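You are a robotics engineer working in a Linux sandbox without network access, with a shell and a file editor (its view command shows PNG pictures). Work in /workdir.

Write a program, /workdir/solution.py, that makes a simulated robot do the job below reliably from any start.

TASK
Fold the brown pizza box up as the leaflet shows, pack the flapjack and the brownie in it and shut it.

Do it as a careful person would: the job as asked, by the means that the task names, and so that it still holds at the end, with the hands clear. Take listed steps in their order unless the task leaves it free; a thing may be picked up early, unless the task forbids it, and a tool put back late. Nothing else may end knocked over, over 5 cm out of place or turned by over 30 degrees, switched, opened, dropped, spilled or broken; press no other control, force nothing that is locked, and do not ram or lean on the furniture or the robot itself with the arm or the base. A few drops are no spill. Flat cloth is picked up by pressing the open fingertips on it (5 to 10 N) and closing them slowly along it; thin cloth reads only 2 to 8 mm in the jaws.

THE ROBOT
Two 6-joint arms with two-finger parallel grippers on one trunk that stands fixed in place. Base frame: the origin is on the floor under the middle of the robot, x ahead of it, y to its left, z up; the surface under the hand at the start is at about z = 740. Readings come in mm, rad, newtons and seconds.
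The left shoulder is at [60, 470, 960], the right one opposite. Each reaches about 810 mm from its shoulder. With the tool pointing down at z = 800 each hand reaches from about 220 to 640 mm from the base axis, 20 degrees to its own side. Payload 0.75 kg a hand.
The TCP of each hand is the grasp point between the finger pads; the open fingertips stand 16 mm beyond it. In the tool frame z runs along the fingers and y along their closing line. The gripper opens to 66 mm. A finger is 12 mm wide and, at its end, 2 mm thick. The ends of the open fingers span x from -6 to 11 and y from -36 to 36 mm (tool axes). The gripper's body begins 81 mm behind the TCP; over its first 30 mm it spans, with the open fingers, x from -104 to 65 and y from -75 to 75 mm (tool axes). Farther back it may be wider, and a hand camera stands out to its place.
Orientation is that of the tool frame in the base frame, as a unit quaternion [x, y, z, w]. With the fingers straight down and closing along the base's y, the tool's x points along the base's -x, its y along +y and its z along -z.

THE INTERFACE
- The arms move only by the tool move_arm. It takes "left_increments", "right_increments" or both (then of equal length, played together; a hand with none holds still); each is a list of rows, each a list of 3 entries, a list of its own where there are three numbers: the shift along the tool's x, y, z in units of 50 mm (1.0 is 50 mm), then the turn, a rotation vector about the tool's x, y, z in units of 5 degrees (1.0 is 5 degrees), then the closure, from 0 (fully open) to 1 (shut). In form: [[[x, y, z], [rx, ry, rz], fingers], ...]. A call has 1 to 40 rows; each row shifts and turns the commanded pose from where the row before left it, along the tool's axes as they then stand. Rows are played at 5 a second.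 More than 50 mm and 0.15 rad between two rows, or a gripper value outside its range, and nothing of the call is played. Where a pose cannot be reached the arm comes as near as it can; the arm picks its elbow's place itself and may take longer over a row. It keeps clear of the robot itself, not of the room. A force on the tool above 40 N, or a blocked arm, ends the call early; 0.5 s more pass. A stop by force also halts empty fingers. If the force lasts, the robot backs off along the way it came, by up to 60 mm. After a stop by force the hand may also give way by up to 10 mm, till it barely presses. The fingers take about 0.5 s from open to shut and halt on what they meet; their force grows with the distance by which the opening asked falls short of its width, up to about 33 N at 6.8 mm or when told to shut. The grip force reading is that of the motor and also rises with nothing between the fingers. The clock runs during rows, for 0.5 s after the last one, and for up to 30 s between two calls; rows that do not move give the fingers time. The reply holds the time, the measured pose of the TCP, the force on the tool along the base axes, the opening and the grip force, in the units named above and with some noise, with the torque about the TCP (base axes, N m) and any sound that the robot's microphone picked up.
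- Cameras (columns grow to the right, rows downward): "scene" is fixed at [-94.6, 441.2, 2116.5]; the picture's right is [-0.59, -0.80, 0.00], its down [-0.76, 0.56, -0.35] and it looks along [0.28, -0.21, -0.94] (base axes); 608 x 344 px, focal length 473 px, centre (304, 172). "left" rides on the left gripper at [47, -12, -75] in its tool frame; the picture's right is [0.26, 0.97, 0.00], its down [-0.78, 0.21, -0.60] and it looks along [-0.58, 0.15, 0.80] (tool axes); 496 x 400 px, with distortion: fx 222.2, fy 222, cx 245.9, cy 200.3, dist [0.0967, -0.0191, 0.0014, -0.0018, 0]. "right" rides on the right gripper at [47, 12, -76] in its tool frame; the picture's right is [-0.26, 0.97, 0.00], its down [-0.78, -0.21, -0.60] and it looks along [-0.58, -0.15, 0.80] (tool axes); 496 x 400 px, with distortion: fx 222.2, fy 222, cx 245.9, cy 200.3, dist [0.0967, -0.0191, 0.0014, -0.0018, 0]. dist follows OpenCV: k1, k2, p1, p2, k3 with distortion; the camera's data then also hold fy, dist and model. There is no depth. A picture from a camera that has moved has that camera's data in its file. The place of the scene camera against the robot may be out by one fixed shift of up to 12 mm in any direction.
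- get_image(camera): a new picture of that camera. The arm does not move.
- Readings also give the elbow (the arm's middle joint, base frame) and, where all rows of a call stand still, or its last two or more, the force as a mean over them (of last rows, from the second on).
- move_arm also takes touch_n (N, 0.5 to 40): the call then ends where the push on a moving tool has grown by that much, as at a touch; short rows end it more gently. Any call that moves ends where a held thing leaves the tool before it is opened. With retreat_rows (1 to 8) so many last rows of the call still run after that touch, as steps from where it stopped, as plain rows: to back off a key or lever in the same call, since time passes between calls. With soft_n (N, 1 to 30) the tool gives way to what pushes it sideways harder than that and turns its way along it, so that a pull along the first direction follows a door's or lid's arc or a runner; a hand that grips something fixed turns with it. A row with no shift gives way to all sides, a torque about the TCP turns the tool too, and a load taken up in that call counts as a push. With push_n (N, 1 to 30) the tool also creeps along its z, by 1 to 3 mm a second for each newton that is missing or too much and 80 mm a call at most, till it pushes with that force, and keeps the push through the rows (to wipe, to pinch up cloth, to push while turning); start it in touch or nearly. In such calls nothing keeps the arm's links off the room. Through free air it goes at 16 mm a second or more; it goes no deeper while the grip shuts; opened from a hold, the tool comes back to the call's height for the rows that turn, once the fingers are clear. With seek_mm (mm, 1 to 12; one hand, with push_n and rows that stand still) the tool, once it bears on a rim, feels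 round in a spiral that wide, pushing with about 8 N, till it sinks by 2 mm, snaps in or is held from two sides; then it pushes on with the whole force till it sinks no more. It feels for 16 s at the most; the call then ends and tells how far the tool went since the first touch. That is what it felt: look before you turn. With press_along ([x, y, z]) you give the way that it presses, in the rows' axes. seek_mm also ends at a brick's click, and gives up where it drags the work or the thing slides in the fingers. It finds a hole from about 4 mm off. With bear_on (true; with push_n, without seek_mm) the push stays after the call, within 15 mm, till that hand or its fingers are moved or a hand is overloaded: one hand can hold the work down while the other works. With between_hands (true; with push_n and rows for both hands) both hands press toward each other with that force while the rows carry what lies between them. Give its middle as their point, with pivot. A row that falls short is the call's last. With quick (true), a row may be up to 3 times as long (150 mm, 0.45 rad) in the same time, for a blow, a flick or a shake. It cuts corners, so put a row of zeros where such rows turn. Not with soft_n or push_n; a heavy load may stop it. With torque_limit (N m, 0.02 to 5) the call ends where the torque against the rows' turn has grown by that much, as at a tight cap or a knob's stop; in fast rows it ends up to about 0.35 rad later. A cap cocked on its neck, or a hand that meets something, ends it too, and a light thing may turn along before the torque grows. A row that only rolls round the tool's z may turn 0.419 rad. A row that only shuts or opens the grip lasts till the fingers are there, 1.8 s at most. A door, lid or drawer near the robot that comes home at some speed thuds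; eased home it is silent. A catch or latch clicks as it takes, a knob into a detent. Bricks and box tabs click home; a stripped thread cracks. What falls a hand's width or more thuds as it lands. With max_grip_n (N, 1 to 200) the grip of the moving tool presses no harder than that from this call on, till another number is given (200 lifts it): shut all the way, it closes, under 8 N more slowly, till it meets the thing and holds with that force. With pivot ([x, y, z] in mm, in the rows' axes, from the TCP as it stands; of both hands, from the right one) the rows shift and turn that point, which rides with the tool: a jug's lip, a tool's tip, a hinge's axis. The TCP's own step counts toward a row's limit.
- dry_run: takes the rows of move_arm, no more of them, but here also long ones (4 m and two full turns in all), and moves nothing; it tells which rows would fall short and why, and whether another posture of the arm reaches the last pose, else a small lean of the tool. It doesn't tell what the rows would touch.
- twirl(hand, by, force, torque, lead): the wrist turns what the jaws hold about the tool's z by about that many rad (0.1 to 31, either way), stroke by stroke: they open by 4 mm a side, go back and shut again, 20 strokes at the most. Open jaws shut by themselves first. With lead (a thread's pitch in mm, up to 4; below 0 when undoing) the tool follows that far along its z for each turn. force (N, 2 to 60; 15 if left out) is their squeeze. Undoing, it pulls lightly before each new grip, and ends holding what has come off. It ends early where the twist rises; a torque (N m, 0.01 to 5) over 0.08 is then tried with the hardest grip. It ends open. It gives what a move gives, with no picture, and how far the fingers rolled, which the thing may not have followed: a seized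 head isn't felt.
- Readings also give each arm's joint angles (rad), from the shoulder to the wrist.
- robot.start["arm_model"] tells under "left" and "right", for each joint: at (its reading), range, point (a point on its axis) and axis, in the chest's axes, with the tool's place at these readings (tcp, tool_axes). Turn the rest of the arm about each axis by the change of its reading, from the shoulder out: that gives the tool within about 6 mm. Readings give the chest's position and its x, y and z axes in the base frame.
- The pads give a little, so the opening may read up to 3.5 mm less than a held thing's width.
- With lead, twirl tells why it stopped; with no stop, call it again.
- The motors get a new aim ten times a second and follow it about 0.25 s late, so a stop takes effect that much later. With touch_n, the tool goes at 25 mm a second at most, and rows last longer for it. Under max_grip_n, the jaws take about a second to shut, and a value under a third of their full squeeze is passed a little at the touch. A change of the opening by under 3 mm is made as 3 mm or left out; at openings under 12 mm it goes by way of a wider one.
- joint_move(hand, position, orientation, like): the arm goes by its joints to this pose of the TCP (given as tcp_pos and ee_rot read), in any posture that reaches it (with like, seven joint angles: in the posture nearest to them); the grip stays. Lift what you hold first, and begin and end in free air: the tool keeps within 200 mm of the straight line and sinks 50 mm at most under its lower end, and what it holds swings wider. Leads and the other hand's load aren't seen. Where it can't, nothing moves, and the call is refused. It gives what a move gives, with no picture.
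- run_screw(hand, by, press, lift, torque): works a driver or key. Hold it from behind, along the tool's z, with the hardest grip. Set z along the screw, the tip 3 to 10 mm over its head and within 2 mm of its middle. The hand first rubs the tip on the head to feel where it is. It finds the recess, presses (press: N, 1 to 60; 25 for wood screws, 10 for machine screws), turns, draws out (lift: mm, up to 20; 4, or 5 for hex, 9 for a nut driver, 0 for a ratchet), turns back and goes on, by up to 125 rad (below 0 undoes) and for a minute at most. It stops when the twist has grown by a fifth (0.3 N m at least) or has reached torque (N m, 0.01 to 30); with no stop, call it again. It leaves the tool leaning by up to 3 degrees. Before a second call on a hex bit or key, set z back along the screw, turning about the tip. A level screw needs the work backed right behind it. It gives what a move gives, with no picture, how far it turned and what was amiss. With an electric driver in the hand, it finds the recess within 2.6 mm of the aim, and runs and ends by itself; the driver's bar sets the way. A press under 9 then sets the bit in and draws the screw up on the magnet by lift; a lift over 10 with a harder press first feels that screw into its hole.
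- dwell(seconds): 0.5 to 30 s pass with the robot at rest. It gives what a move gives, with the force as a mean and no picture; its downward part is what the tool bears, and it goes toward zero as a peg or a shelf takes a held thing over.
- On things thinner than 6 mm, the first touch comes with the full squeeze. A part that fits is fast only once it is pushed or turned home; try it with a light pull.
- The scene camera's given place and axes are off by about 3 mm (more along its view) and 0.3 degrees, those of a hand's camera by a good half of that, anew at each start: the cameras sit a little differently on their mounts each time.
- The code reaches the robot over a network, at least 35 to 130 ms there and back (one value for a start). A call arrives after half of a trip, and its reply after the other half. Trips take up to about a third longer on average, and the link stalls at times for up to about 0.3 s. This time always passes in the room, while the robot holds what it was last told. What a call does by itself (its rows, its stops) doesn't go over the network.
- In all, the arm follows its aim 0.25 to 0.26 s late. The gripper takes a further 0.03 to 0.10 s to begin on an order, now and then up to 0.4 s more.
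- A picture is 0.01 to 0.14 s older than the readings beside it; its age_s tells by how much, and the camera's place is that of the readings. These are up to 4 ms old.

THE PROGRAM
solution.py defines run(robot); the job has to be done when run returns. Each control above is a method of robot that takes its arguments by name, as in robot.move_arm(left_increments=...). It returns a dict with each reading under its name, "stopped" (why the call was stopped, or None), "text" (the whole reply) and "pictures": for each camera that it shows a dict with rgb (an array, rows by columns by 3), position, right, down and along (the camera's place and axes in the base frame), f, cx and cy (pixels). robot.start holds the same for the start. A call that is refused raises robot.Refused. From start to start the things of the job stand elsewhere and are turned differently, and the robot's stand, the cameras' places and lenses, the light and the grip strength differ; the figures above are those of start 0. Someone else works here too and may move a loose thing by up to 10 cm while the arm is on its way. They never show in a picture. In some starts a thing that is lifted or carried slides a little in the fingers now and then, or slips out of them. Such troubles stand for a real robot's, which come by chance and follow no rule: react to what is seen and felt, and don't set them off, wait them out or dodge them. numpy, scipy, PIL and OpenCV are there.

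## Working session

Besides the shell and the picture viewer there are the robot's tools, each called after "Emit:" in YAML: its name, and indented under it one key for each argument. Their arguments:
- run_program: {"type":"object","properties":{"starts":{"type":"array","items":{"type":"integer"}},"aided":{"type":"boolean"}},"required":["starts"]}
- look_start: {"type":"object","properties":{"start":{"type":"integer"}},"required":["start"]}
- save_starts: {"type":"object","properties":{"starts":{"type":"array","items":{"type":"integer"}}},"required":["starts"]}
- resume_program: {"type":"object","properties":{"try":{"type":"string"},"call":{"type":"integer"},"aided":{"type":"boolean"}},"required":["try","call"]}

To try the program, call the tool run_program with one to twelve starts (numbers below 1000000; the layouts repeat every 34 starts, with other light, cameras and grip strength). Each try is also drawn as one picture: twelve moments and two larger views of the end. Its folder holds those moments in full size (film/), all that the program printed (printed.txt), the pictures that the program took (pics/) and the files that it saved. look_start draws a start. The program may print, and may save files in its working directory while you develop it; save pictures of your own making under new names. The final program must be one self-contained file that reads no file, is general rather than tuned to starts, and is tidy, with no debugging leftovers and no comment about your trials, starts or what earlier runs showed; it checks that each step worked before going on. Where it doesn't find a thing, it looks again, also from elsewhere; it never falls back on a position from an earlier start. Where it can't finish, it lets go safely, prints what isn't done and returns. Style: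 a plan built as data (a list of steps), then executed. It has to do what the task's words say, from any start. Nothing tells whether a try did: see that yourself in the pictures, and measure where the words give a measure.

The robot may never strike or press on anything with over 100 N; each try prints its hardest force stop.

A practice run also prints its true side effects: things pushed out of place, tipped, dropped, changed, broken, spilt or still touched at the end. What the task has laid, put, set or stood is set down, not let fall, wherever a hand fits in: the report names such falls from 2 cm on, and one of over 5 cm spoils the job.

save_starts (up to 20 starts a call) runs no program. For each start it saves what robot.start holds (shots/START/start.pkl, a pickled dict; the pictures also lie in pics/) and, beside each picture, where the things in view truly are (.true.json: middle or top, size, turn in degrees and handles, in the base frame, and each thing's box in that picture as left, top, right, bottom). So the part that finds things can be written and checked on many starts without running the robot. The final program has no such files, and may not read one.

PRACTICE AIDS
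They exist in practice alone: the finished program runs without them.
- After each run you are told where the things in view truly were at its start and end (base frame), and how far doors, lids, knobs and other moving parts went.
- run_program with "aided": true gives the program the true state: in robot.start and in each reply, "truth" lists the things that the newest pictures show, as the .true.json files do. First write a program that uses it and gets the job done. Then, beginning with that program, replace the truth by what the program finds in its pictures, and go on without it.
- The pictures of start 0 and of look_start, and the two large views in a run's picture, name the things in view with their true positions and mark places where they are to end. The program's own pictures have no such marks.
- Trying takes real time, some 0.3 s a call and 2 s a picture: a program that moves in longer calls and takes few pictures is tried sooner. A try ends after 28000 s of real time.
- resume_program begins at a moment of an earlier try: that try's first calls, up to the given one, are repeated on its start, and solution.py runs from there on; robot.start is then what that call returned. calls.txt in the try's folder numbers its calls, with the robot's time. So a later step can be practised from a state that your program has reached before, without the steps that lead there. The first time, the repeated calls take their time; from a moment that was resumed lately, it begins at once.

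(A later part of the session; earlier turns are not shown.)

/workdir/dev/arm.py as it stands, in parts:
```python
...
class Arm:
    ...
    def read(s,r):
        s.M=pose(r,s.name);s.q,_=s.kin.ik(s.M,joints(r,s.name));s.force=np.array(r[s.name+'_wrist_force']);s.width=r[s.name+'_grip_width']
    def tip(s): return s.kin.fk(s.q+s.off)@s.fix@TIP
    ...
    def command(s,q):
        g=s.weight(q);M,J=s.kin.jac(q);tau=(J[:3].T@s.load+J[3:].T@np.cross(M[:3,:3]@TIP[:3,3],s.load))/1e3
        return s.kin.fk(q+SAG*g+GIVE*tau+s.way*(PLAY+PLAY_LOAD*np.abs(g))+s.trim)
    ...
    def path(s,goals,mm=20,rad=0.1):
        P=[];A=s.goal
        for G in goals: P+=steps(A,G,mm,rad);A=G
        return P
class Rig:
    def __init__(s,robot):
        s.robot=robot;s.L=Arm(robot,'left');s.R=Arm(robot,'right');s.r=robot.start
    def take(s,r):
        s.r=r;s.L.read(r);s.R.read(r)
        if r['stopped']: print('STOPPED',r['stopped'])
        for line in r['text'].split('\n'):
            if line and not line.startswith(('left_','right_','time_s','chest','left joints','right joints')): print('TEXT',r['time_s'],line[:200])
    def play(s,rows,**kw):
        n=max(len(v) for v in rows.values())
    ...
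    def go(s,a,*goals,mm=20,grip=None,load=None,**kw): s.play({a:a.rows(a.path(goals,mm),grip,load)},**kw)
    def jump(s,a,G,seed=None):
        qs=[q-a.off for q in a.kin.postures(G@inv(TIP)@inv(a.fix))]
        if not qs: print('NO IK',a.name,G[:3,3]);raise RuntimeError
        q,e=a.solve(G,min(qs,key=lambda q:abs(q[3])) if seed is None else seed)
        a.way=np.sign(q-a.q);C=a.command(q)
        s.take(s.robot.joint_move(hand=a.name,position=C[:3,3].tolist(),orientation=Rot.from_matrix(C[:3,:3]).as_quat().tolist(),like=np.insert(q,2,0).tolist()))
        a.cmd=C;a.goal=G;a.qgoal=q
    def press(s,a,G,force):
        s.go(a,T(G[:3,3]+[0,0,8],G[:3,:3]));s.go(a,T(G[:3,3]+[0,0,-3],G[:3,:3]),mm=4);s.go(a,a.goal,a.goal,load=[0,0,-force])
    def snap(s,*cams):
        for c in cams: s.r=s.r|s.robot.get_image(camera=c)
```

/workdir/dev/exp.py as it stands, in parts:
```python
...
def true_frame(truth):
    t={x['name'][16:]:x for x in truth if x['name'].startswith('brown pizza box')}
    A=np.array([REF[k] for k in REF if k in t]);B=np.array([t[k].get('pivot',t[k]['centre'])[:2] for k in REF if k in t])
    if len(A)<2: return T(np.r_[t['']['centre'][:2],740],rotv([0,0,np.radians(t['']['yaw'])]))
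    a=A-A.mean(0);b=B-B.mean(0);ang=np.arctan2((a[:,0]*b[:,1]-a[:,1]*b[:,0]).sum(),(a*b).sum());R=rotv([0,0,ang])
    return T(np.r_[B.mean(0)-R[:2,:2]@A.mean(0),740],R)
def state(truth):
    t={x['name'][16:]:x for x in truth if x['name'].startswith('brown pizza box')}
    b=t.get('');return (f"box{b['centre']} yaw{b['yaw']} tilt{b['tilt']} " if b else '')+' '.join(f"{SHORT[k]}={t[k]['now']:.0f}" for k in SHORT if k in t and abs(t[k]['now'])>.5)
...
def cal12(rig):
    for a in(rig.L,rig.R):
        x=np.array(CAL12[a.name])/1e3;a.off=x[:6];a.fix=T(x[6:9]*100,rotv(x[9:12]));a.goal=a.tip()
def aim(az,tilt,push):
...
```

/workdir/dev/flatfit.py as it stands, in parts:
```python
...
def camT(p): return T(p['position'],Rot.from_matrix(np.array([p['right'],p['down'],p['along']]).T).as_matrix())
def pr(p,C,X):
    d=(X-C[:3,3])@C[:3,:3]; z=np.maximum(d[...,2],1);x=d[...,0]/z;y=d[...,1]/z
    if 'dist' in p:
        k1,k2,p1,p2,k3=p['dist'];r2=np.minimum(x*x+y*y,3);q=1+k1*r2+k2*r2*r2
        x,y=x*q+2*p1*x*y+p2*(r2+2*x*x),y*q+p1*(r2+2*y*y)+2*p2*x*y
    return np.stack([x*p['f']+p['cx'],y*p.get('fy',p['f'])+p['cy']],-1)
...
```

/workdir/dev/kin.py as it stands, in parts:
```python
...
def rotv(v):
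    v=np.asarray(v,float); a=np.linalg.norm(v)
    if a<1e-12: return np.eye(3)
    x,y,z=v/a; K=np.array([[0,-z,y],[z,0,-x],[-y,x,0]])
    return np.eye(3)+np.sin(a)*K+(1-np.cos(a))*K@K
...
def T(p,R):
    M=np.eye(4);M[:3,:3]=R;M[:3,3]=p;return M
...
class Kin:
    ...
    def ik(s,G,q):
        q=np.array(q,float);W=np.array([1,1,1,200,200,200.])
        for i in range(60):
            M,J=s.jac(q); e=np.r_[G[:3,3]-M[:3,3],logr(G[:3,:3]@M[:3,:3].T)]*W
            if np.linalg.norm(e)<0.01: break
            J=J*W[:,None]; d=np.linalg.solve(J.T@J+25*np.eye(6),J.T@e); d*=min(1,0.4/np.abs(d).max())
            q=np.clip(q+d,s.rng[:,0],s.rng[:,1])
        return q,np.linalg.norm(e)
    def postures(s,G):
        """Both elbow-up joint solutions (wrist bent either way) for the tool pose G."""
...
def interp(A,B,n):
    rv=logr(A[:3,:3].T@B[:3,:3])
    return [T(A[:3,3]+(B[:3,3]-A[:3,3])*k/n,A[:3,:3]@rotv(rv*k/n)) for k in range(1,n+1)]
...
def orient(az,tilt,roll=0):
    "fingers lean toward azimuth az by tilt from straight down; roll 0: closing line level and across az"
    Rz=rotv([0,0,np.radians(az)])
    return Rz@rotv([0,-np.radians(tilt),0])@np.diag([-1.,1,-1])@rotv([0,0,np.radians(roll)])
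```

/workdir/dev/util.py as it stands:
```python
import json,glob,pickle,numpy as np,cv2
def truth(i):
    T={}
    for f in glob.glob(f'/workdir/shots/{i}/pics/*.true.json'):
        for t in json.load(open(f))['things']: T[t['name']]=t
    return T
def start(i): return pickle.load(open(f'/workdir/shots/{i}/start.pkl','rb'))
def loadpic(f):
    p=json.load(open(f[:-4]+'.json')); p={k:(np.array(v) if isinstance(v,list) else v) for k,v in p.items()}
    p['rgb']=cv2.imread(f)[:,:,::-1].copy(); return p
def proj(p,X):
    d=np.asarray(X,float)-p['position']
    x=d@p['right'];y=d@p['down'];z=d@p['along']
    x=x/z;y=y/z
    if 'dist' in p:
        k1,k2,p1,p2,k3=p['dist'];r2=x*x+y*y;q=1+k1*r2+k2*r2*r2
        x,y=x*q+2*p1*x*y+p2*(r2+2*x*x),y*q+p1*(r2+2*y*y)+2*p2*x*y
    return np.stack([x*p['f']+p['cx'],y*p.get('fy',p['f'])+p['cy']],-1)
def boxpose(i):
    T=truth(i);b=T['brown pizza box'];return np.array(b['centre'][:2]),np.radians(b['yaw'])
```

View /tmp/m.png

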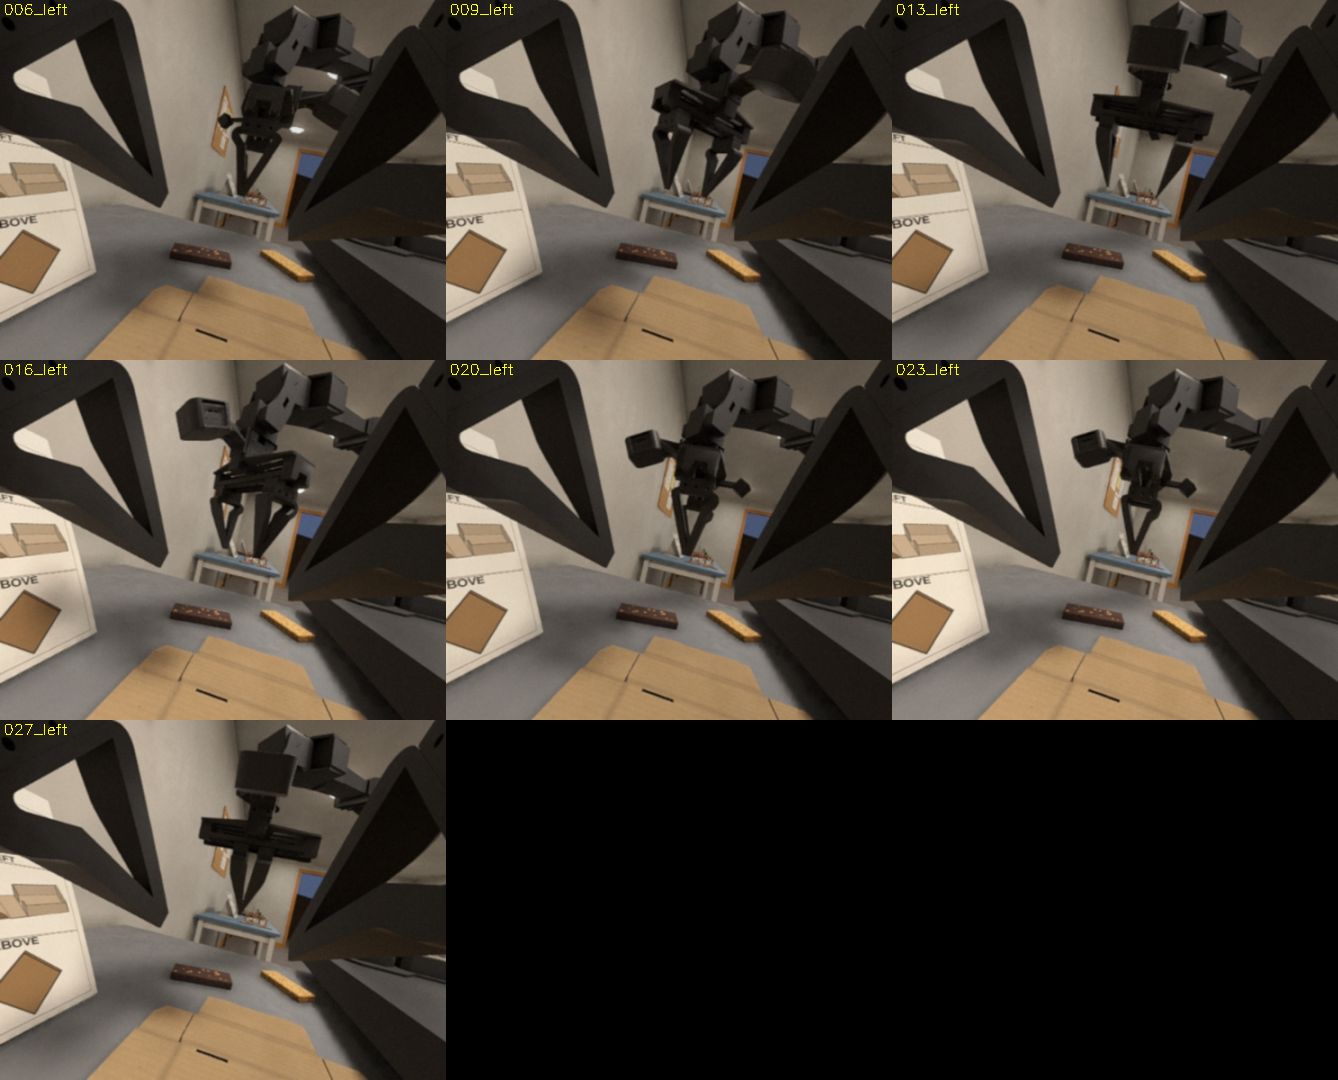

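```bash
cd /workdir && cat > /tmp/carve.py <<'EOF'
import sys;sys.path.insert(0,'/workdir/dev')
from flatfit import *
inv=np.linalg.inv
TIP=T([5,0,16],np.eye(3))
D=pickle.load(open('/workdir/runs/020_start12/hand.pkl','rb'))
ims=[]
for k,plane in ((4,'xz'),(2,'yz'),(6,'yz')):
    grip,roll,Rt,Lt,LM,p=D[k]
    p={k:(np.array(v) if isinstance(v,list) else v) for k,v in p.items()}
    C=Lt@inv(TIP)@inv(LM)@camT(p)
    s=0.6;a=np.arange(-130,110,s);z=np.arange(-230,20,s);A,Z=np.meshgrid(a,z)
    X=np.stack([A,A*0,Z] if plane=='xz' else [A*0,A,Z],-1)@Rt[:3,:3].T+Rt[:3,3]
    u=pr(p,C,X).astype(np.float32)
    im=cv2.remap(p['rgb'][:,:,::-1].copy(),u[...,0],u[...,1],cv2.INTER_CUBIC);im=(255*(im/255.)**0.6).astype(np.uint8)
    for x in range(-120,110,20): im[::3,int((x+130)/s)]=(0,255,255) if x else (0,0,255)
    for x in range(-220,20,20): im[int((x+230)/s),::3]=(0,255,255) if x%100 else (0,0,255)
    ims.append(im)
cv2.imwrite('/tmp/m.png',np.hstack(ims))
EOF
python3 /tmp/carve.py
```

```text
(no output)
```

View /tmp/m.png

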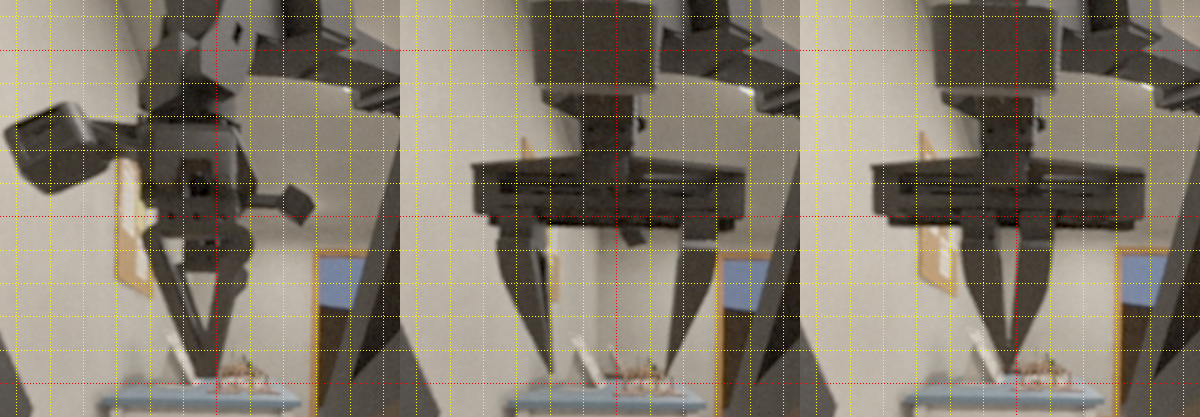

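```bash
cd /workdir
cat > dev/ops0.py <<'EOF'
UP=np.array([0,0,1.])
def unit(v): return np.asarray(v,float)/np.linalg.norm(v)
def leaning(lean,side,flip=1):
    "hinge frame (x = push): fingers lean toward x and y; tool y = flip * push"
    d=unit([np.tan(np.radians(lean)),np.tan(np.radians(side)),-1]);y=unit(np.cross([0,1,0],d));y*=flip*np.sign(y[0])
    return np.array([np.cross(y,d),y,d]).T
def hinge(u,v,push): return T([u,v,0],rotv([0,0,np.radians(push)]))
class X:
    def __init__(s,robot):
        s.robot=robot;s.g=Rig(robot);cal12(s.g);s.log=open('log.txt','w');s.B=None;s.pt=np.zeros(3);s.F=np.eye(4)
    def look(s,*cams):
        s.g.snap(*cams);s.B=true_frame(s.g.r['truth'])
    def at(s,a): return (inv(s.F)@a.tip()@T(s.pt,np.eye(3)))[:3,3]
    def show(s,tag,a): print(s.g.r['time_s'],tag,s.at(a).round(1),'F',s.F[:3,:3].T@a.force,state(s.g.r['truth']).replace(', 741.0','').replace('tilt0 ','')[3:],s.g.r['stopped'] or '',file=s.log,flush=True)
    def P(s,u,v,z,az,tilt,roll=0): return s.B@T([u,v,z],orient(az,tilt,roll))
    def up(s,a,h=90,**kw):
        s.g.go(a,a.goal,load=[0,0,0]);s.g.go(a,T(np.r_[a.goal[:2,3],740+h],a.goal[:3,:3]),**kw)
    def hold(s,a,u,v,az,tilt,roll=0,f=26,side=(0,0)):
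        g=s.g;g.jump(a,s.P(u,v,110,az,tilt,roll));g.go(a,s.P(u,v,20,az,tilt,roll),grip=1);g.press(a,s.P(u,v,6,az,tilt,roll),f)
        if any(side): g.go(a,a.goal,load=s.B[:3,:3]@[side[0],side[1],-f])
    def drag(s,a,to):
        g=s.g;d=np.r_[to,0]-np.r_[s.B[:2,3],0];g.go(a,a.tip(),load=[0,0,-5]);g.go(a,T(a.goal[:3,3]+d,a.goal[:3,:3]),mm=8,load=unit(d)*4+[0,0,-5]);g.go(a,a.tip(),load=[0,0,0])
    def crease(s,a,H,r,O,flip,top,N=20,lift=True,wait=6,rr=None):
        g=s.g;s.F=F=s.B@H;s.pt=pt=np.array([-5*np.sign(O[2,0])*(abs(O[2,0])>.05),-34*flip,0])
        def Q(x,z): return F@T([x,0,z],O)@T(-pt,np.eye(3))
        def A(th,r): t=np.radians(th);return Q(-r*np.cos(t),r*np.sin(t))
        def ld(th,f,ft=0): t=np.radians(th);return F[:3,:3]@[f*np.cos(t)+ft*np.sin(t),0,-f*np.sin(t)+ft*np.cos(t)]
        g.jump(a,Q(-r-12,90));a.grip=0
        if lift:
            g.go(a,Q(-r-12,25));g.go(a,Q(-r-9,4),mm=12);g.go(a,Q(-r-9,0));s.show('down',a)
            g.go(a,Q(-r,0),mm=3);g.go(a,a.goal,a.goal,a.goal,load=ld(0,N)+[0,0,-1]);s.show('push',a)
            r0=-s.at(a)[0]
            for k in range(14):
                p=s.at(a);th=np.degrees(np.arctan2(p[2],-p[0]))
                if np.hypot(p[2],p[0])<r0-10 or th>30: break
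                g.go(a,A(th+4,r0),load=ld(th,N,(min(0.33*(th+3),6)+2)*min(1,57/r)));s.show(f'th{th:.0f}',a)
            g.take(s.robot.dwell(seconds=2))
            g.go(a,A(th,r+18),load=[0,0,0]);s.show('off',a)
        if not top: return
        rr=rr or r-12
        g.go(a,Q(-r-12,a.goal[2,3]-740),Q(-r-10,3));g.go(a,A(4,r-3))
        g.go(a,*[A(t,np.interp(t,[10,50],[r-3,rr])) for t in np.arange(10,top,8)],A(top,rr),mm=10,load=ld(top,0,4));s.show('over',a)
        g.take(s.robot.dwell(seconds=wait));s.show('held',a)
        g.go(a,*[A(t,rr) for t in np.arange(top,top*.58-15,-10)],load=[0,0,0]);s.show('back',a)
        g.go(a,Q(s.at(a)[0]-8,r+30));s.show('free',a)
    def ear(s,a,su,sv,O,top=150,r=42,z=25,wait=6):
        g=s.g;s.F=s.B;s.pt=np.zeros(3)
        def A(th,z=z): t=np.radians(th);return s.B@T([su*(86.5+z*.17-r*np.sin(t)),sv*(88.3+r*np.cos(t)),z],O)
        g.jump(a,A(-35,100));g.go(a,A(-35),grip=1);s.show('ear',a)
        for lo,hi in((-25,45),(45,90),(90,top)):
            g.go(a,*[A(t) for t in np.linspace(lo,hi,6)],mm=10);s.show(f'ear{hi}',a)
        g.take(s.robot.dwell(seconds=wait));s.show('held',a)
        g.go(a,*[A(t) for t in np.arange(top,50,-15)]);g.go(a,A(50,100));s.show('free',a)
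EOF
cat > /tmp/e.py <<'EOF'
def run(robot):
    x=X(robot);g=x.g;L,R=g.L,g.R;x.B=true_frame(robot.start['truth'])
    g.jump(R,x.P(30,-260,200,60,20));x.look('scene','right')
    x.hold(L,0,-10,-70,40,f=5);x.drag(L,[372,30]);x.up(L);x.look('scene','left')
    x.hold(L,-25,20,-80,35,side=(9,0));x.look('scene','right')
    x.crease(R,hinge(86.5,-20,180),57.5,leaning(8,-35,-1),-1,130)
    x.look('scene','right')
    x.drag(L,[405,30]);x.up(L);x.look('scene','left')
    x.hold(L,25,20,-85,30,side=(-9,0));x.look('scene','right')
    x.crease(R,hinge(-86.5,-20,0),57.5,leaning(8,30,1),1,130)
    x.look('scene','right');x.up(L);x.hold(L,0,170,-70,40,f=12);x.look('scene','left')
    x.ear(R,-1,-1,orient(60,15));x.look('scene','right')
    x.ear(R,1,-1,orient(50,20));x.look('scene','right')
    x.up(L,150);x.hold(R,0,-170,60,30,f=12);x.look('scene','right')
    x.ear(L,-1,1,orient(-60,15));x.look('scene','left')
    x.ear(L,1,1,orient(-40,15));x.look('scene','left')
    x.up(R,150);x.look('scene','left','right');x.show('end',R)
EOF
cat dev/kin.py dev/arm.py dev/exp.py dev/ops0.py /tmp/e.py > solution.py
```

```text
(no output)
```

Emit:
run_program:
  starts: [12]
  aided: true

```text
start 12: the program crashed; ended at 60 s after 54 calls; force stops 0; side effects: none; picture: runs/021_start12/film.png
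truly, at the start (base frame, mm): brown pizza box middle [330.0, 9.0, 741.0], turned 0.0 degrees; flapjack middle [257.0, -355.0, 748.0], turned -143.0 degrees; brown pizza box inside top [330.0, 11.0, 743.0], turned 0.0 degrees; brownie middle [443.0, -264.0, 748.0], turned -76.0 degrees; brown pizza box back wall middle [329.0, 129.0, 741.0], turned to -0.0 degrees (shut 90.0, open 0.0); brown pizza box right side middle [445.0, 10.0, 741.0], turned to -0.0 degrees (shut 90.0, open 0.0); brown pizza box right back ear middle [444.0, 127.0, 741.0], turned to 0.0 degrees (shut 90.0, open 0.0); brown pizza box left side middle [214.0, 9.0, 741.0], turned to 0.0 degrees (shut 90.0, open 0.0); brown pizza box left back ear middle [214.0, 126.0, 741.0], turned to 0.0 degrees (shut 90.0, open 0.0); brown pizza box front wall middle [330.0, -111.0, 741.0], turned to -0.0 degrees (shut 90.0, open 0.0); brown pizza box lid middle [329.0, 244.0, 741.0], turned to 0.0 degrees (shut 90.0, open 0.0); brown pizza box right front ear middle [445.0, -108.0, 741.0], turned to -0.0 degrees (shut 90.0, open 0.0); brown pizza box wall top middle [330.0, -143.0, 741.0], turned to -0.0 degrees (shut 90.0, open 0.0); brown pizza box right lid wing middle [433.0, 248.0, 741.0], turned to 0.0 degrees (shut 90.0, open 0.0); brown pizza box left front ear middle [215.0, -109.0, 741.0], turned to -0.0 degrees (shut 90.0, open 0.0); brown pizza box left lid wing middle [224.0, 248.0, 741.0], turned to 0.0 degrees (shut 90.0, open 0.0)
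truly, at the end (base frame, mm): brown pizza box middle [398.0, 20.0, 741.0], turned 3.0 degrees; flapjack middle [257.0, -355.0, 748.0], turned -143.0 degrees; brown pizza box inside top [398.0, 22.0, 743.0], turned 3.0 degrees; brownie middle [443.0, -264.0, 748.0], turned -76.0 degrees; brown pizza box right side middle [492.0, 24.0, 769.0], turned to 74.9 degrees (shut 90.0, open 0.0); brown pizza box right front ear middle [498.0, -93.0, 769.0], turned to 0.0 degrees (shut 90.0, open 0.0); brown pizza box back wall middle [393.0, 140.0, 741.0], turned to -0.0 degrees (shut 90.0, open 0.0); brown pizza box left side middle [283.0, 15.0, 742.0], turned to 0.0 degrees (shut 90.0, open 0.0); brown pizza box front wall middle [404.0, -100.0, 742.0], turned to 0.0 degrees (shut 90.0, open 0.0); brown pizza box right back ear middle [487.0, 142.0, 769.0], turned to 0.0 degrees (shut 90.0, open 0.0); brown pizza box left back ear middle [278.0, 132.0, 742.0], turned to 0.0 degrees (shut 90.0, open 0.0); brown pizza box wall top middle [406.0, -132.0, 742.0], turned to -0.0 degrees (shut 90.0, open 0.0); brown pizza box inner wall middle [407.0, -163.0, 742.0], turned to -0.0 degrees (shut 90.0, open 0.0); brown pizza box left front ear middle [289.0, -103.0, 742.0], turned to 0.0 degrees (shut 90.0, open 0.0); leaflet middle [662.0, 91.0, 873.0], turned -91.0 degrees; brown pizza box lid middle [388.0, 255.0, 741.0], turned to 0.0 degrees (shut 90.0, open 0.0)
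truly, parts that move: brown pizza box back wall turns from 90 (shut) to 0 (open) degrees: -0 at the start, -0 to -0 on the way, -0 at the end; brown pizza box right side turns from 90 (shut) to 0 (open) degrees: -0 at the start, -0 to 129.3 on the way, 74.9 at the end; brown pizza box right back ear turns from 90 (shut) to 0 (open) degrees: 0 at the start, 0 to 0 on the way, 0 at the end; brown pizza box left side turns from 90 (shut) to 0 (open) degrees: 0 at the start, 0 to 0 on the way, 0 at the end; brown pizza box left back ear turns from 90 (shut) to 0 (open) degrees: 0 at the start, 0 to 0 on the way, 0 at the end; brown pizza box front wall turns from 90 (shut) to 0 (open) degrees: -0 at the start, -0 to -0 on the way, 0 at the end; brown pizza box lid turns from 90 (shut) to 0 (open) degrees: 0 at the start, 0 to 0 on the way, 0 at the end; brown pizza box right front ear turns from 90 (shut) to 0 (open) degrees: -0 at the start, -0 to -0 on the way, 0 at the end
Traceback (most recent call last):
  File "solution.py", line 203, in run
    x.hold(L,25,20,-85,30,side=(-9,0));x.look('scene','right')
    ~~~~~~^^^^^^^^^^^^^^^^^^^^^^^^^^^^
  File "solution.py", line 160, in hold
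    g=s.g;g.jump(a,s.P(u,v,110,az,tilt,roll));g.go(a,s.P(u,v,20,az,tilt,roll),grip=1);g.press(a,s.P(u,v,6,az,tilt,roll),f)
          ~~~~~~^^^^^^^^^^^^^^^^^^^^^^^^^^^^^
  File "solution.py", line 115, in jump
    s.take(s.robot.joint_move(hand=a.name,position=C[:3,3].tolist(),orientation=Rot.from_matrix(C[:3,:3]).as_quat().tolist(),like=np.insert(q,2,0).tolist()))
           ~~~~~~~~~~~~~~~~~~^^^^^^^^^^^^^^^^^^^^^^^^^^^^^^^^^^^^^^^^^^^^^^^^^^^^^^^^^^^^^^^^^^^^^^^^^^^^^^^^^^^^^^^^^^^^^^^^^^^^^^^^^^^^^^^^^^^^^^^^^^^^^^^
Refused: it found no way there; nothing moved
```

```bash
cd /workdir && cat $(ls -d runs/* | tail -1)/log.txt
```

```text
26.5 down [-67.1  -0.1  -0.9] F [3.24 2.74 2.9 ] [367.0, 14.0] yaw3.0  
29.0 push [-58.1   0.   -0.4] F [-19.37  -4.83  -0.5 ] [367.0, 13.0] yaw3.0  
29.8 th-0 [-58.    1.1   4.4] F [-16.5   -1.47  -1.9 ] [367.0, 13.0] yaw2.0 RS=5 
30.6 th4 [-56.5   1.8  10.3] F [-16.72  -1.96  -2.1 ] [366.0, 12.0] yaw2.0 RS=11 
31.4 th10 [-54.6   3.2  15. ] F [-17.68  -3.21  -1.5 ] [365.0, 12.0] yaw2.0 RS=16 
32.1 th15 [-53.    3.9  19.1] F [-15.9  -3.6  -1.9] [365.0, 11.0] yaw2.0 RS=20 
32.9 th20 [-51.5   4.1  22.9] F [-16.25  -2.58  -0.5 ] [365.0, 11.0] yaw1.0 RS=24 
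33.6 th24 [-49.6   4.   26.6] F [-15.95  -2.6    1.5 ] [365.0, 11.0] yaw1.0 RS=28 
34.4 th28 [-48.5   4.1  29.2] F [-16.52  -3.97   3.  ] [365.0, 11.0] yaw1.0 RS=32 
37.9 off [-67.7   2.3  37.4] F [3.85 2.81 0.5 ] [365.0, 11.0] yaw1.0 RS=13 
43.9 over [26.4  4.3 35.8] F [-5.22 -0.34  1.1 ] [365.0, 11.0] yaw1.0 RS=129 
50.4 held [26.8  4.5 35.6] F [-5.44 -0.73  0.4 ] [365.0, 11.0] yaw1.0 RS=129 
52.4 back [-15.3   0.3  43.6] F [3.3  1.84 0.8 ] [365.0, 11.0] yaw1.0 RS=75 
53.5 free [-24.4  -1.2  85.5] F [-0.12 -0.39 -1.8 ] [365.0, 11.0] yaw1.0 RS=75 
```

```bash
cd /workdir && tail -3 runs/021_start12/calls.txt && python3 - <<'EOF'
s=open('/workdir/dev/exp.py').read()
s=s.replace("a.goal=a.tip()","a.goal=a.tip();a.cmd=a.command(a.q);a.grip=float(a.width<30)")
open('/workdir/dev/exp.py','w').write(s)
s=open('/workdir/dev/ops0.py').read()
s=s.replace("    def hold(s,","    def park(s,a):\n        sg=1 if a.name=='left' else -1;s.up(a,150);s.g.jump(a,T([330,sg*260,920],orient(-sg*45,10)))\n    def hold(s,")
open('/workdir/dev/ops0.py','w').write(s)
EOF
cat > /tmp/e.py <<'EOF'
def run(robot):
    x=X(robot);g=x.g;L,R=g.L,g.R
    x.park(R);x.look('scene','left')
    x.hold(L,20,30,-85,30,side=(-9,0));x.look('scene','right')
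    x.crease(R,hinge(-86.5,-25,0),57.5,leaning(6,30,1),1,130)
    x.park(R);x.look('scene','right');x.up(L);x.hold(L,0,170,-70,40,f=12);x.look('scene','left')
    x.ear(R,-1,-1,orient(60,15));x.look('scene','right')
    x.ear(R,1,-1,orient(50,20));x.look('scene','right')
    x.park(L);x.hold(R,0,-170,60,30,f=12);x.look('scene','right')
    x.ear(L,-1,1,orient(-60,15));x.look('scene','left')
    x.ear(L,1,1,orient(-40,15));x.look('scene','left')
    x.park(R);x.park(L);x.look('scene','left','right');x.show('end',R)
EOF
cat dev/kin.py dev/arm.py dev/exp.py dev/ops0.py /tmp/e.py > solution.py
```

```text
51 59.7 s move_arm
52 59.8 s get_image
53 59.8 s get_image
```

Emit:
resume_program:
  try: "021_start12"
  call: 53
  aided: true

```text
start 12: the program ran to its end; ended at 216 s after 112 calls; force stops 0; side effects: none; picture: runs/022_start12/film.png
truly, at the start (base frame, mm): brown pizza box middle [330.0, 9.0, 741.0], turned 0.0 degrees; flapjack middle [257.0, -355.0, 748.0], turned -143.0 degrees; brown pizza box inside top [330.0, 11.0, 743.0], turned 0.0 degrees; brownie middle [443.0, -264.0, 748.0], turned -76.0 degrees; brown pizza box back wall middle [329.0, 129.0, 741.0], turned to -0.0 degrees (shut 90.0, open 0.0); brown pizza box right side middle [445.0, 10.0, 741.0], turned to -0.0 degrees (shut 90.0, open 0.0); brown pizza box right back ear middle [444.0, 127.0, 741.0], turned to 0.0 degrees (shut 90.0, open 0.0); brown pizza box left side middle [214.0, 9.0, 741.0], turned to 0.0 degrees (shut 90.0, open 0.0); brown pizza box left back ear middle [214.0, 126.0, 741.0], turned to 0.0 degrees (shut 90.0, open 0.0); brown pizza box front wall middle [330.0, -111.0, 741.0], turned to -0.0 degrees (shut 90.0, open 0.0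); brown pizza box lid middle [329.0, 244.0, 741.0], turned to 0.0 degrees (shut 90.0, open 0.0); brown pizza box right front ear middle [445.0, -108.0, 741.0], turned to -0.0 degrees (shut 90.0, open 0.0); brown pizza box wall top middle [330.0, -143.0, 741.0], turned to -0.0 degrees (shut 90.0, open 0.0); brown pizza box right lid wing middle [433.0, 248.0, 741.0], turned to 0.0 degrees (shut 90.0, open 0.0); brown pizza box left front ear middle [215.0, -109.0, 741.0], turned to -0.0 degrees (shut 90.0, open 0.0); brown pizza box left lid wing middle [224.0, 248.0, 741.0], turned to 0.0 degrees (shut 90.0, open 0.0)
truly, at the end (base frame, mm): brown pizza box middle [404.0, 17.0, 742.0], turned 3.0 degrees; flapjack middle [257.0, -355.0, 748.0], turned -143.0 degrees; brown pizza box inside top [404.0, 19.0, 743.0], turned 3.0 degrees; brownie middle [443.0, -264.0, 748.0], turned -76.0 degrees; brown pizza box left lid wing middle [288.0, 251.0, 742.0], turned to 0.1 degrees (shut 90.0, open 0.0); brown pizza box lid middle [393.0, 252.0, 741.0], turned to 0.0 degrees (shut 90.0, open 0.0); brown pizza box lid flap middle [387.0, 362.0, 741.0], turned to 0.0 degrees (shut 90.0, open 0.0); brown pizza box left back ear middle [284.0, 129.0, 746.0], turned to 0.1 degrees (shut 90.0, open 0.0); brown pizza box inner wall middle [413.0, -166.0, 741.0], turned to 0.1 degrees (shut 90.0, open 0.0); brown pizza box back wall middle [398.0, 137.0, 741.0], turned to -0.0 degrees (shut 90.0, open 0.0); brown pizza box wall top middle [411.0, -135.0, 742.0], turned to -0.1 degrees (shut 90.0, open 0.0); brown pizza box right lid wing middle [497.0, 261.0, 742.0], turned to 0.1 degrees (shut 90.0, open 0.0); brown pizza box left front ear middle [295.0, -106.0, 746.0],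 turned to 0.0 degrees (shut 90.0, open 0.0); brown pizza box right back ear middle [469.0, 106.0, 778.0], turned to 96.0 degrees (shut 90.0, open 0.0); brown pizza box front wall middle [410.0, -103.0, 742.0], turned to 0.0 degrees (shut 90.0, open 0.0); brown pizza box left side middle [289.0, 12.0, 746.0], turned to 8.9 degrees (shut 90.0, open 0.0)
truly, parts that move: brown pizza box back wall turns from 90 (shut) to 0 (open) degrees: -0 at the start, -0.3 to 0.4 on the way, -0 at the end; brown pizza box right side turns from 90 (shut) to 0 (open) degrees: -0 at the start, -0 to 129.3 on the way, 70 at the end; brown pizza box right back ear turns from 90 (shut) to 0 (open) degrees: 0 at the start, -0.6 to 162.8 on the way, 96 at the end; brown pizza box left side turns from 90 (shut) to 0 (open) degrees: 0 at the start, 0 to 24 on the way, 8.9 at the end; brown pizza box left back ear turns from 90 (shut) to 0 (open) degrees: 0 at the start, 0 to 0.1 on the way, 0.1 at the end; brown pizza box front wall turns from 90 (shut) to 0 (open) degrees: -0 at the start, -1.5 to 0.1 on the way, 0 at the end; brown pizza box lid turns from 90 (shut) to 0 (open) degrees: 0 at the start, 0 to 0.2 on the way, 0 at the end; brown pizza box right front ear turns from 90 (shut) to 0 (open) degrees: -0 at the start, -0 to 157.2 on the way, 92.5 at the end
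```

```bash
cd /workdir && cat $(ls -d runs/* | tail -1)/log.txt | grep -v ' th'
```

```text
76.1 down [-67.2   1.6   0.4] F [-2.44 -3.09  3.2 ] [399.0, 19.0] yaw3.0 RS=75 
78.5 push [-56.4   1.5   0.2] F [-16.85  -7.35   6.8 ] [399.0, 19.0] yaw3.0 RS=75 
91.5 off [ 2.7 -0.2 77.1] F [-1.5  -0.03 -1.1 ] [400.0, 20.0] yaw2.0 RS=75 LS=6 
98.2 over [33.8 -5.1 32.9] F [-1.87 -1.62  0.5 ] [399.0, 20.0] yaw3.0 RS=75 LS=9 
104.8 held [34.8 -4.5 33.4] F [-0.78 -1.67  1.  ] [399.0, 20.0] yaw3.0 RS=75 LS=9 
106.8 back [-16.7   0.9  43.1] F [ 1.89  1.92 -1.4 ] [399.0, 20.0] yaw3.0 RS=75 LS=9 
108.0 free [-26.3  -0.6  85.2] F [ 1.38  1.64 -0.7 ] [399.0, 20.0] yaw3.0 RS=75 LS=9 
123.8 ear [-113.6 -123.1   24.6] F [-1.37 -1.54  1.1 ] [403.0, 16.0, 742.0] yaw2.0 LS=9 
126.5 ear45 [ -60.6 -117.4   25. ] F [-1.87 -1.42  1.2 ] [403.0, 16.0, 742.0] yaw2.0 LS=9 
128.3 ear90 [-48.8 -87.7  24.8] F [-0.  -2.2  1.1] [403.0, 16.0, 742.0] yaw2.0 LS=9 
130.1 ear150 [-71.5 -52.2  26.7] F [-0.9  -2.16  0.8 ] [403.0, 16.0, 742.0] yaw2.0 RS=75 LS=9 
136.6 held [-71.  -51.6  26.8] F [-0.07 -1.5   0.5 ] [403.0, 16.0, 742.0] yaw2.0 RS=75 LS=9 
140.0 free [ -71.8 -116.8   98.4] F [ 1.58  1.63 -1.2 ] [403.0, 16.0, 742.0] yaw2.0 LS=9 
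143.0 ear [ 119.9 -122.4   28.5] F [ 1.2  -0.05  3.9 ] [403.0, 16.0, 742.0] yaw2.0 RS=75 LS=9 rfe=3 
145.8 ear45 [  69.5 -126.4   27.8] F [ 4.53  0.7  -0.1 ] [403.0, 16.0, 742.0] yaw2.0 RS=95 FW=-2 WT=1 rfe=36 
147.6 ear90 [ 52.3 -92.   25. ] F [-2.22 -2.61  0.8 ] [403.0, 16.0, 742.0] yaw2.0 RS=92 WT=1 rfe=107 
149.3 ear150 [ 68.2 -50.9  26. ] F [-2.42 -2.8   0.9 ] [403.0, 16.0, 742.0] yaw2.0 RS=68 LS=9 WT=1 rfe=156 
155.9 held [ 68.7 -50.5  26.3] F [-2.8  -2.18  0.5 ] [403.0, 16.0, 742.0] yaw2.0 RS=68 LS=9 WT=1 rfe=157 
159.3 free [  71.4 -115.3  101.7] F [-0.77  0.73 -0.3 ] [403.0, 16.0, 742.0] yaw2.0 RS=68 LS=9 WT=1 rfe=92 
172.9 ear [-117.1  122.3   24.2] F [-0.08  0.4   0.4 ] [404.0, 17.0, 742.0] yaw3.0 RS=68 LS=9 
175.7 ear45 [-61.5 117.4  23.9] F [-1.12  1.85  1.6 ] [404.0, 17.0, 742.0] yaw3.0 RS=68 LS=9 
177.4 ear90 [-49.1  90.2  24.7] F [-1.5   2.27  0.4 ] [404.0, 17.0, 742.0] yaw3.0 RS=68 LS=9 
179.2 ear150 [-69.5  52.7  23.1] F [-0.36  3.12  1.  ] [404.0, 17.0, 742.0] yaw3.0 RS=68 LS=9 
185.8 held [-69.1  52.   23.2] F [-1.08  0.55  1.2 ] [404.0, 17.0, 742.0] yaw3.0 RS=68 LS=9 
189.1 free [-72.3 115.5  98.9] F [ 2.05 -1.19 -0.9 ] [404.0, 17.0, 742.0] yaw3.0 RS=68 LS=9 
192.1 ear [124.5 123.2  37.3] F [3.93 0.52 8.4 ] [404.0, 17.0, 742.0] yaw3.0 RS=61 LS=9 rbe=-1 rfe=92 
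194.9 ear45 [ 66.7 122.9  25.6] F [ 4.08 -0.48 -0.5 ] [404.0, 17.0, 742.0] yaw3.0 RS=92 FW=-1 rbe=57 rfe=92 
196.7 ear90 [51.  91.6 25. ] F [-1.    2.35  0.7 ] [404.0, 17.0, 742.0] yaw3.0 RS=83 LS=9 rbe=117 rfe=92 
198.5 ear150 [67.2 51.6 25.1] F [-2.97  2.94  0.5 ] [404.0, 17.0, 742.0] yaw3.0 RS=70 LS=9 rbe=162 rfe=92 
205.0 held [68.4 51.2 24.4] F [-1.93  1.69  0.9 ] [404.0, 17.0, 742.0] yaw3.0 RS=70 LS=9 rbe=163 rfe=92 
208.4 free [ 73.1 115.6  99.8] F [-0.09  0.3  -0.2 ] [404.0, 17.0, 742.0] yaw3.0 RS=70 LS=9 rbe=96 rfe=92 
216.2 end [ -87.  -274.6  178.6] F [ 1.84  0.82 -0.5 ] [404.0, 17.0, 742.0] yaw3.0 LS=9 rbe=96 
```

```bash
cd /workdir && cat $(ls -d runs/* | tail -1)/log.txt | grep ' th'; grep -n "" runs/022_start12/calls.txt | sed -n '60,80p' | cut -d: -f2 | tr '\n' ';'
```

```text
79.2 th0 [-56.4   1.5   1.3] F [-17.67  -5.51  -1.8 ] [399.0, 19.0] yaw3.0 RS=75 LS=1 
80.0 th1 [-56.3   1.6   2.6] F [-17.26  -5.33  -2.7 ] [399.0, 19.0] yaw3.0 RS=75 LS=2 
80.7 th3 [-56.    1.5   3.9] F [-15.6  -6.3  -2.9] [399.0, 19.0] yaw3.0 RS=75 LS=4 
81.5 th4 [-56.2   1.6   5.1] F [-15.95  -5.29  -2.9 ] [399.0, 19.0] yaw3.0 RS=75 LS=5 
82.2 th5 [-55.6   2.    6.6] F [-14.42  -6.76  -2.6 ] [399.0, 19.0] yaw3.0 RS=75 LS=6 
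83.0 th7 [-55.7   1.9   8.5] F [-14.78  -5.84  -3.2 ] [399.0, 20.0] yaw3.0 RS=75 LS=8 
83.8 th9 [-55.3   2.5  10.5] F [-15.28  -5.82  -3.2 ] [399.0, 20.0] yaw3.0 RS=75 LS=10 
84.6 th11 [-54.7   2.3  12.7] F [-14.13  -4.77  -2.6 ] [399.0, 20.0] yaw3.0 RS=75 LS=13 
85.3 th13 [-54.    2.3  16. ] F [-15.13  -4.82  -3.6 ] [399.0, 20.0] yaw3.0 RS=75 LS=16 
86.1 th17 [-52.5   2.5  20.2] F [-14.56  -5.55  -1.6 ] [400.0, 20.0] yaw2.0 RS=75 LS=20 
86.8 th21 [-51.    3.   23.7] F [-15.57  -5.71  -1.  ] [400.0, 20.0] yaw2.0 RS=75 LS=24 
87.6 th25 [ 1.  -9.9 38.6] F [ 0.18 -0.41 -1.4 ] [400.0, 20.0] yaw2.0 RS=75 LS=6 
60 66.8 s move_arm;61 67.6 s move_arm;62 68.8 s move_arm;63 69.7 s move_arm;64 70.5 s move_arm;65 70.5 s get_image;66 70.6 s get_image;67 73.0 s joint_move;68 74.4 s move_arm;69 75.4 s move_arm;70 76.1 s move_arm;71 77.3 s move_arm;72 78.5 s move_arm;73 79.2 s move_arm;74 80.0 s move_arm;75 80.7 s move_arm;76 81.5 s move_arm;77 82.2 s move_arm;78 83.0 s move_arm;79 83.8 s move_arm;80 84.6 s move_arm;
```

```bash
cd /workdir && python3 - <<'EOF'
s=open('dev/ops0.py').read()
i=s.index("    def crease(");j=s.index("    def ear(")
s=s[:i]+'''    def setup(s,H,O,flip):
        s.F=F=s.B@H;s.pt=pt=np.array([-5*np.sign(O[2,0])*(abs(O[2,0])>.05),-34*flip,0])
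        def Q(x,z): return F@T([x,0,z],O)@T(-pt,np.eye(3))
        def A(th,r): t=np.radians(th);return Q(-r*np.cos(t),r*np.sin(t))
        def ld(th,f,ft=0): t=np.radians(th);return F[:3,:3]@[f*np.cos(t)+ft*np.sin(t),0,-f*np.sin(t)+ft*np.cos(t)]
        return Q,A,ld
    def lift(s,a,Q,A,ld,r,N,top,lead,step=5):
        g=s.g
        g.go(a,Q(-r-14,a.goal[2,3]-740),Q(-r-12,20));g.go(a,Q(-r-9,4),mm=12);g.go(a,Q(-r-9,0))
        g.go(a,Q(-r,0),mm=3);g.go(a,a.goal,a.goal,a.goal,load=ld(0,N)+[0,0,-1]);s.show('push',a)
        for k in range(16):
            p=s.at(a);th=np.degrees(np.arctan2(p[2],-p[0]));rad=np.hypot(p[2],p[0])
            if rad<r-22 or th>top: break
            g.go(a,A(th+step*57/r,rad),mm=3,load=ld(th+lead,N,(min(0.33*(th+lead+3),5)+2)*min(1,57/r)));s.show(f' th{th:.0f}',a)
        s.show('lifted',a);return th,rad
    def crease(s,a,H,r,O,flip,top,N=20,wait=7):
        g=s.g;Q,A,ld=s.setup(H,O,flip)
        g.jump(a,Q(-r-12,90));a.grip=0
        th,rad=s.lift(a,Q,A,ld,r,N,23,0);g.take(s.robot.dwell(seconds=3))
        g.go(a,A(th,r+18),load=[0,0,0]);s.show('off',a)
        th,rad=s.lift(a,Q,A,ld,r,N*.7,28,10,8);rr=r-12
        g.go(a,A(50,rr),load=ld(50,0,4),mm=8)
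        g.go(a,*[A(t,rr) for t in np.arange(58,top,8)],A(top,rr),mm=10,load=ld(top,0,4));s.show('over',a)
        g.take(s.robot.dwell(seconds=wait));s.show('held',a)
        g.go(a,*[A(t,rr) for t in np.arange(top,top*.58-15,-10)],load=[0,0,0]);s.show('back',a)
        g.go(a,Q(s.at(a)[0]-8,r+30));s.show('free',a)
    def front(s,a,side,flip):
        g=s.g;H=hinge(0,-91.5,90);O=leaning(10,side,flip);Q,A,ld=s.setup(H,O,flip);r=120
        g.jump(a,Q(-r-12,90));a.grip=0
        th,rad=s.lift(a,Q,A,ld,r,11,28,0,8);g.take(s.robot.dwell(seconds=3))
        g.go(a,A(th,r+25),load=[0,0,0]);s.show('off',a)
        th,rad=s.lift(a,Q,A,ld,r,7,25,10,14)
        g.go(a,A(45,100),load=ld(45,0,2));s.show('45',a)
        g.go(a,A(60,100),A(75,100),load=ld(75,0,2));s.show('75',a)
        g.go(a,A(95,100),load=ld(90,0,2));g.take(s.robot.dwell(seconds=3));s.show('95',a);s.look('scene','left','right')
        g.go(a,A(70,100),A(45,105),A(42,150),Q(-150,140),load=[0,0,0]);s.show('free',a)
    def roll(s,a,side,flip):
        g=s.g;s.F=F=s.B@hinge(0,-91.5,90)
        def to(x,z,w,lean,f=0,**kw):
            s.pt=np.array([0,flip*w/2,0]);g.go(a,F@T([x,0,z],leaning(lean,side,flip))@T(-s.pt,np.eye(3)),mm=10,grip=1-w/66,load=F[:3,:3]@np.array(f if f else [0,0,0]),**kw);s.show(f'roll {x} {z} {w}',a)
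        to(-110,140,66,10);to(-100,80,66,10);to(-50,92,66,10,[2,0,1]);to(-5,100,66,10,[2,0,0]);to(33,88,66,10,[3,0,-2]);s.look('left','right')
        to(45,60,66,10,[2,0,-4]);s.look('left','right');to(43,42,58,10,[0,0,-4]);to(38,33,42,8,[2,0,-4]);s.look('left','right')
        to(28,26,30,4,[3,0,-3]);to(18,22,20,0,[4,0,-1]);to(9,22,4,0,[4,0,0]);g.go(a,a.goal,a.goal,a.goal,grip=1);s.show('squeezed',a);print(a.width,file=s.log);s.look('left','right')
        to(12,22,22,0);to(12,100,22,0);s.look('left','right','scene');s.show('rolled',a)
'''+s[j:]
s=s.replace("g.jump(a,A(-35,100));g.go(a,A(-35),grip=1)","g.jump(a,A(-70,100));g.go(a,A(-70),grip=1)").replace("((-25,45),(45,90),(90,top))","((-50,60),(60,top))").replace("np.linspace(lo,hi,6)","np.linspace(lo,hi,8)").replace("top=150,r=42,z=25","top=108,r=44,z=20").replace("np.arange(top,50,-15)]);g.go(a,A(50,100))","np.arange(top,25,-15)]);g.go(a,A(30,100))")
open('dev/ops0.py','w').write(s)
s=open('dev/arm.py').read()
s=s.replace("s.r=r;s.L.read(r);s.R.read(r)\n","s.r=r;s.L.read(r);s.R.read(r)\n        with open('trace.txt','a') as f:\n            for a in (s.L,s.R):\n                if a.cmd is not None and not s.jumping: print(a.name,r['time_s'],*np.r_[a.kin.ik(a.cmd,a.q)[0],a.q,a.force,r[a.name+'_wrist_torque'],a.load,a.way].round(5),file=f)\n")
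s=s.replace("s.r=robot.start\n","s.r=robot.start;s.jumping=False\n").replace("        s.take(s.robot.joint_move(","        a.cmd=C\n        s.take(s.robot.joint_move(")
open('dev/arm.py','w').write(s)
EOF
cat > /tmp/e.py <<'EOF'
def run(robot):
    x=X(robot);g=x.g;L,R=g.L,g.R;x.B=true_frame(robot.start['truth'])
    g.jump(R,x.P(30,-260,200,60,20));x.look('scene','right')
    x.hold(L,0,-10,-70,40,f=5);x.drag(L,[372,30]);x.up(L);x.look('scene','left')
    x.hold(L,-25,25,-80,35,side=(9,0));x.look('scene','right')
    x.crease(R,hinge(86.5,-20,180),57.5,leaning(8,-35,-1),-1,139)
    x.park(R);x.look('scene','right')
    x.drag(L,[408,30]);x.up(L);x.look('scene','left')
    x.hold(L,20,30,-85,30,side=(-9,0));x.look('scene','right')
    x.crease(R,hinge(-86.5,-25,0),57.5,leaning(8,33,1),1,139)
    x.park(R);x.look('scene','right');x.up(L);x.hold(L,0,170,-70,40,f=12);x.look('scene','left')
    x.ear(R,-1,-1,orient(60,10));x.look('scene','right')
    x.ear(R,1,-1,orient(50,15));x.look('scene','right')
    x.park(L);x.hold(R,0,-170,60,30,f=12);x.look('scene','right')
    x.ear(L,-1,1,orient(-60,10));x.look('scene','left')
    x.ear(L,1,1,orient(-40,15));x.look('scene','left')
    x.park(R);x.park(L);x.look('scene','left','right');x.show('ears',R)
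    x.hold(L,0,55,-90,30,90,f=22,side=(0,-3));x.look('scene','left','right')
    x.front(R,-10,1)
    x.roll(R,-10,1)
EOF
cat dev/kin.py dev/arm.py dev/exp.py dev/ops0.py /tmp/e.py > solution.py
python3 - <<'EOF'
import sys;sys.path.insert(0,'/workdir/dev')
exec(open('/workdir/solution.py').read())
from util import start
s=start(12)
for h,P,O in(('right',[400,-200,750],rotv([0,0,np.pi/2])@leaning(10,-10,1)),('right',[400,-200,750],rotv([0,0,np.pi/2])@leaning(10,-10,-1)),('left',[400,75,745],orient(-90,30,90)),('left',[400,75,745],orient(-90,30,-90))):
    k=Kin(s['arm_model'][h],np.array([0,0,960.]));print(O[:,0],k.postures(T(P,O)@inv(TIP)))
EOF
```

```text
[-0.99  0.03 -0.17] [array([0.65, 0.51, 1.96, 0.08, 0.44, 0.59])]
[ 0.99 -0.03  0.17] [array([ 0.66,  0.49,  1.99,  0.07,  0.42, -2.52])]
[ 1.  0. -0.] [array([ 0.71,  0.69,  1.7 , -2.31, -0.54,  0.03])]
[-1. -0. -0.] [array([0.69, 0.71, 1.66, 0.81, 0.56, 0.04])]
```

```bash
cd /workdir && sed -i 's/-90,30,90,f=22/-90,30,-90,f=22/' /tmp/e.py && cat dev/kin.py dev/arm.py dev/exp.py dev/ops0.py /tmp/e.py > solution.py
cat > dev/lg.sh <<'EOF'
#!/bin/bash
# last run's log without the lift steps
cd /workdir; cat $(ls -d runs/* | tail -1)/log.txt | grep -v '  th' | sed 's/  */ /g'
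EOF
chmod +x dev/lg.sh
```

```text
(no output)
```

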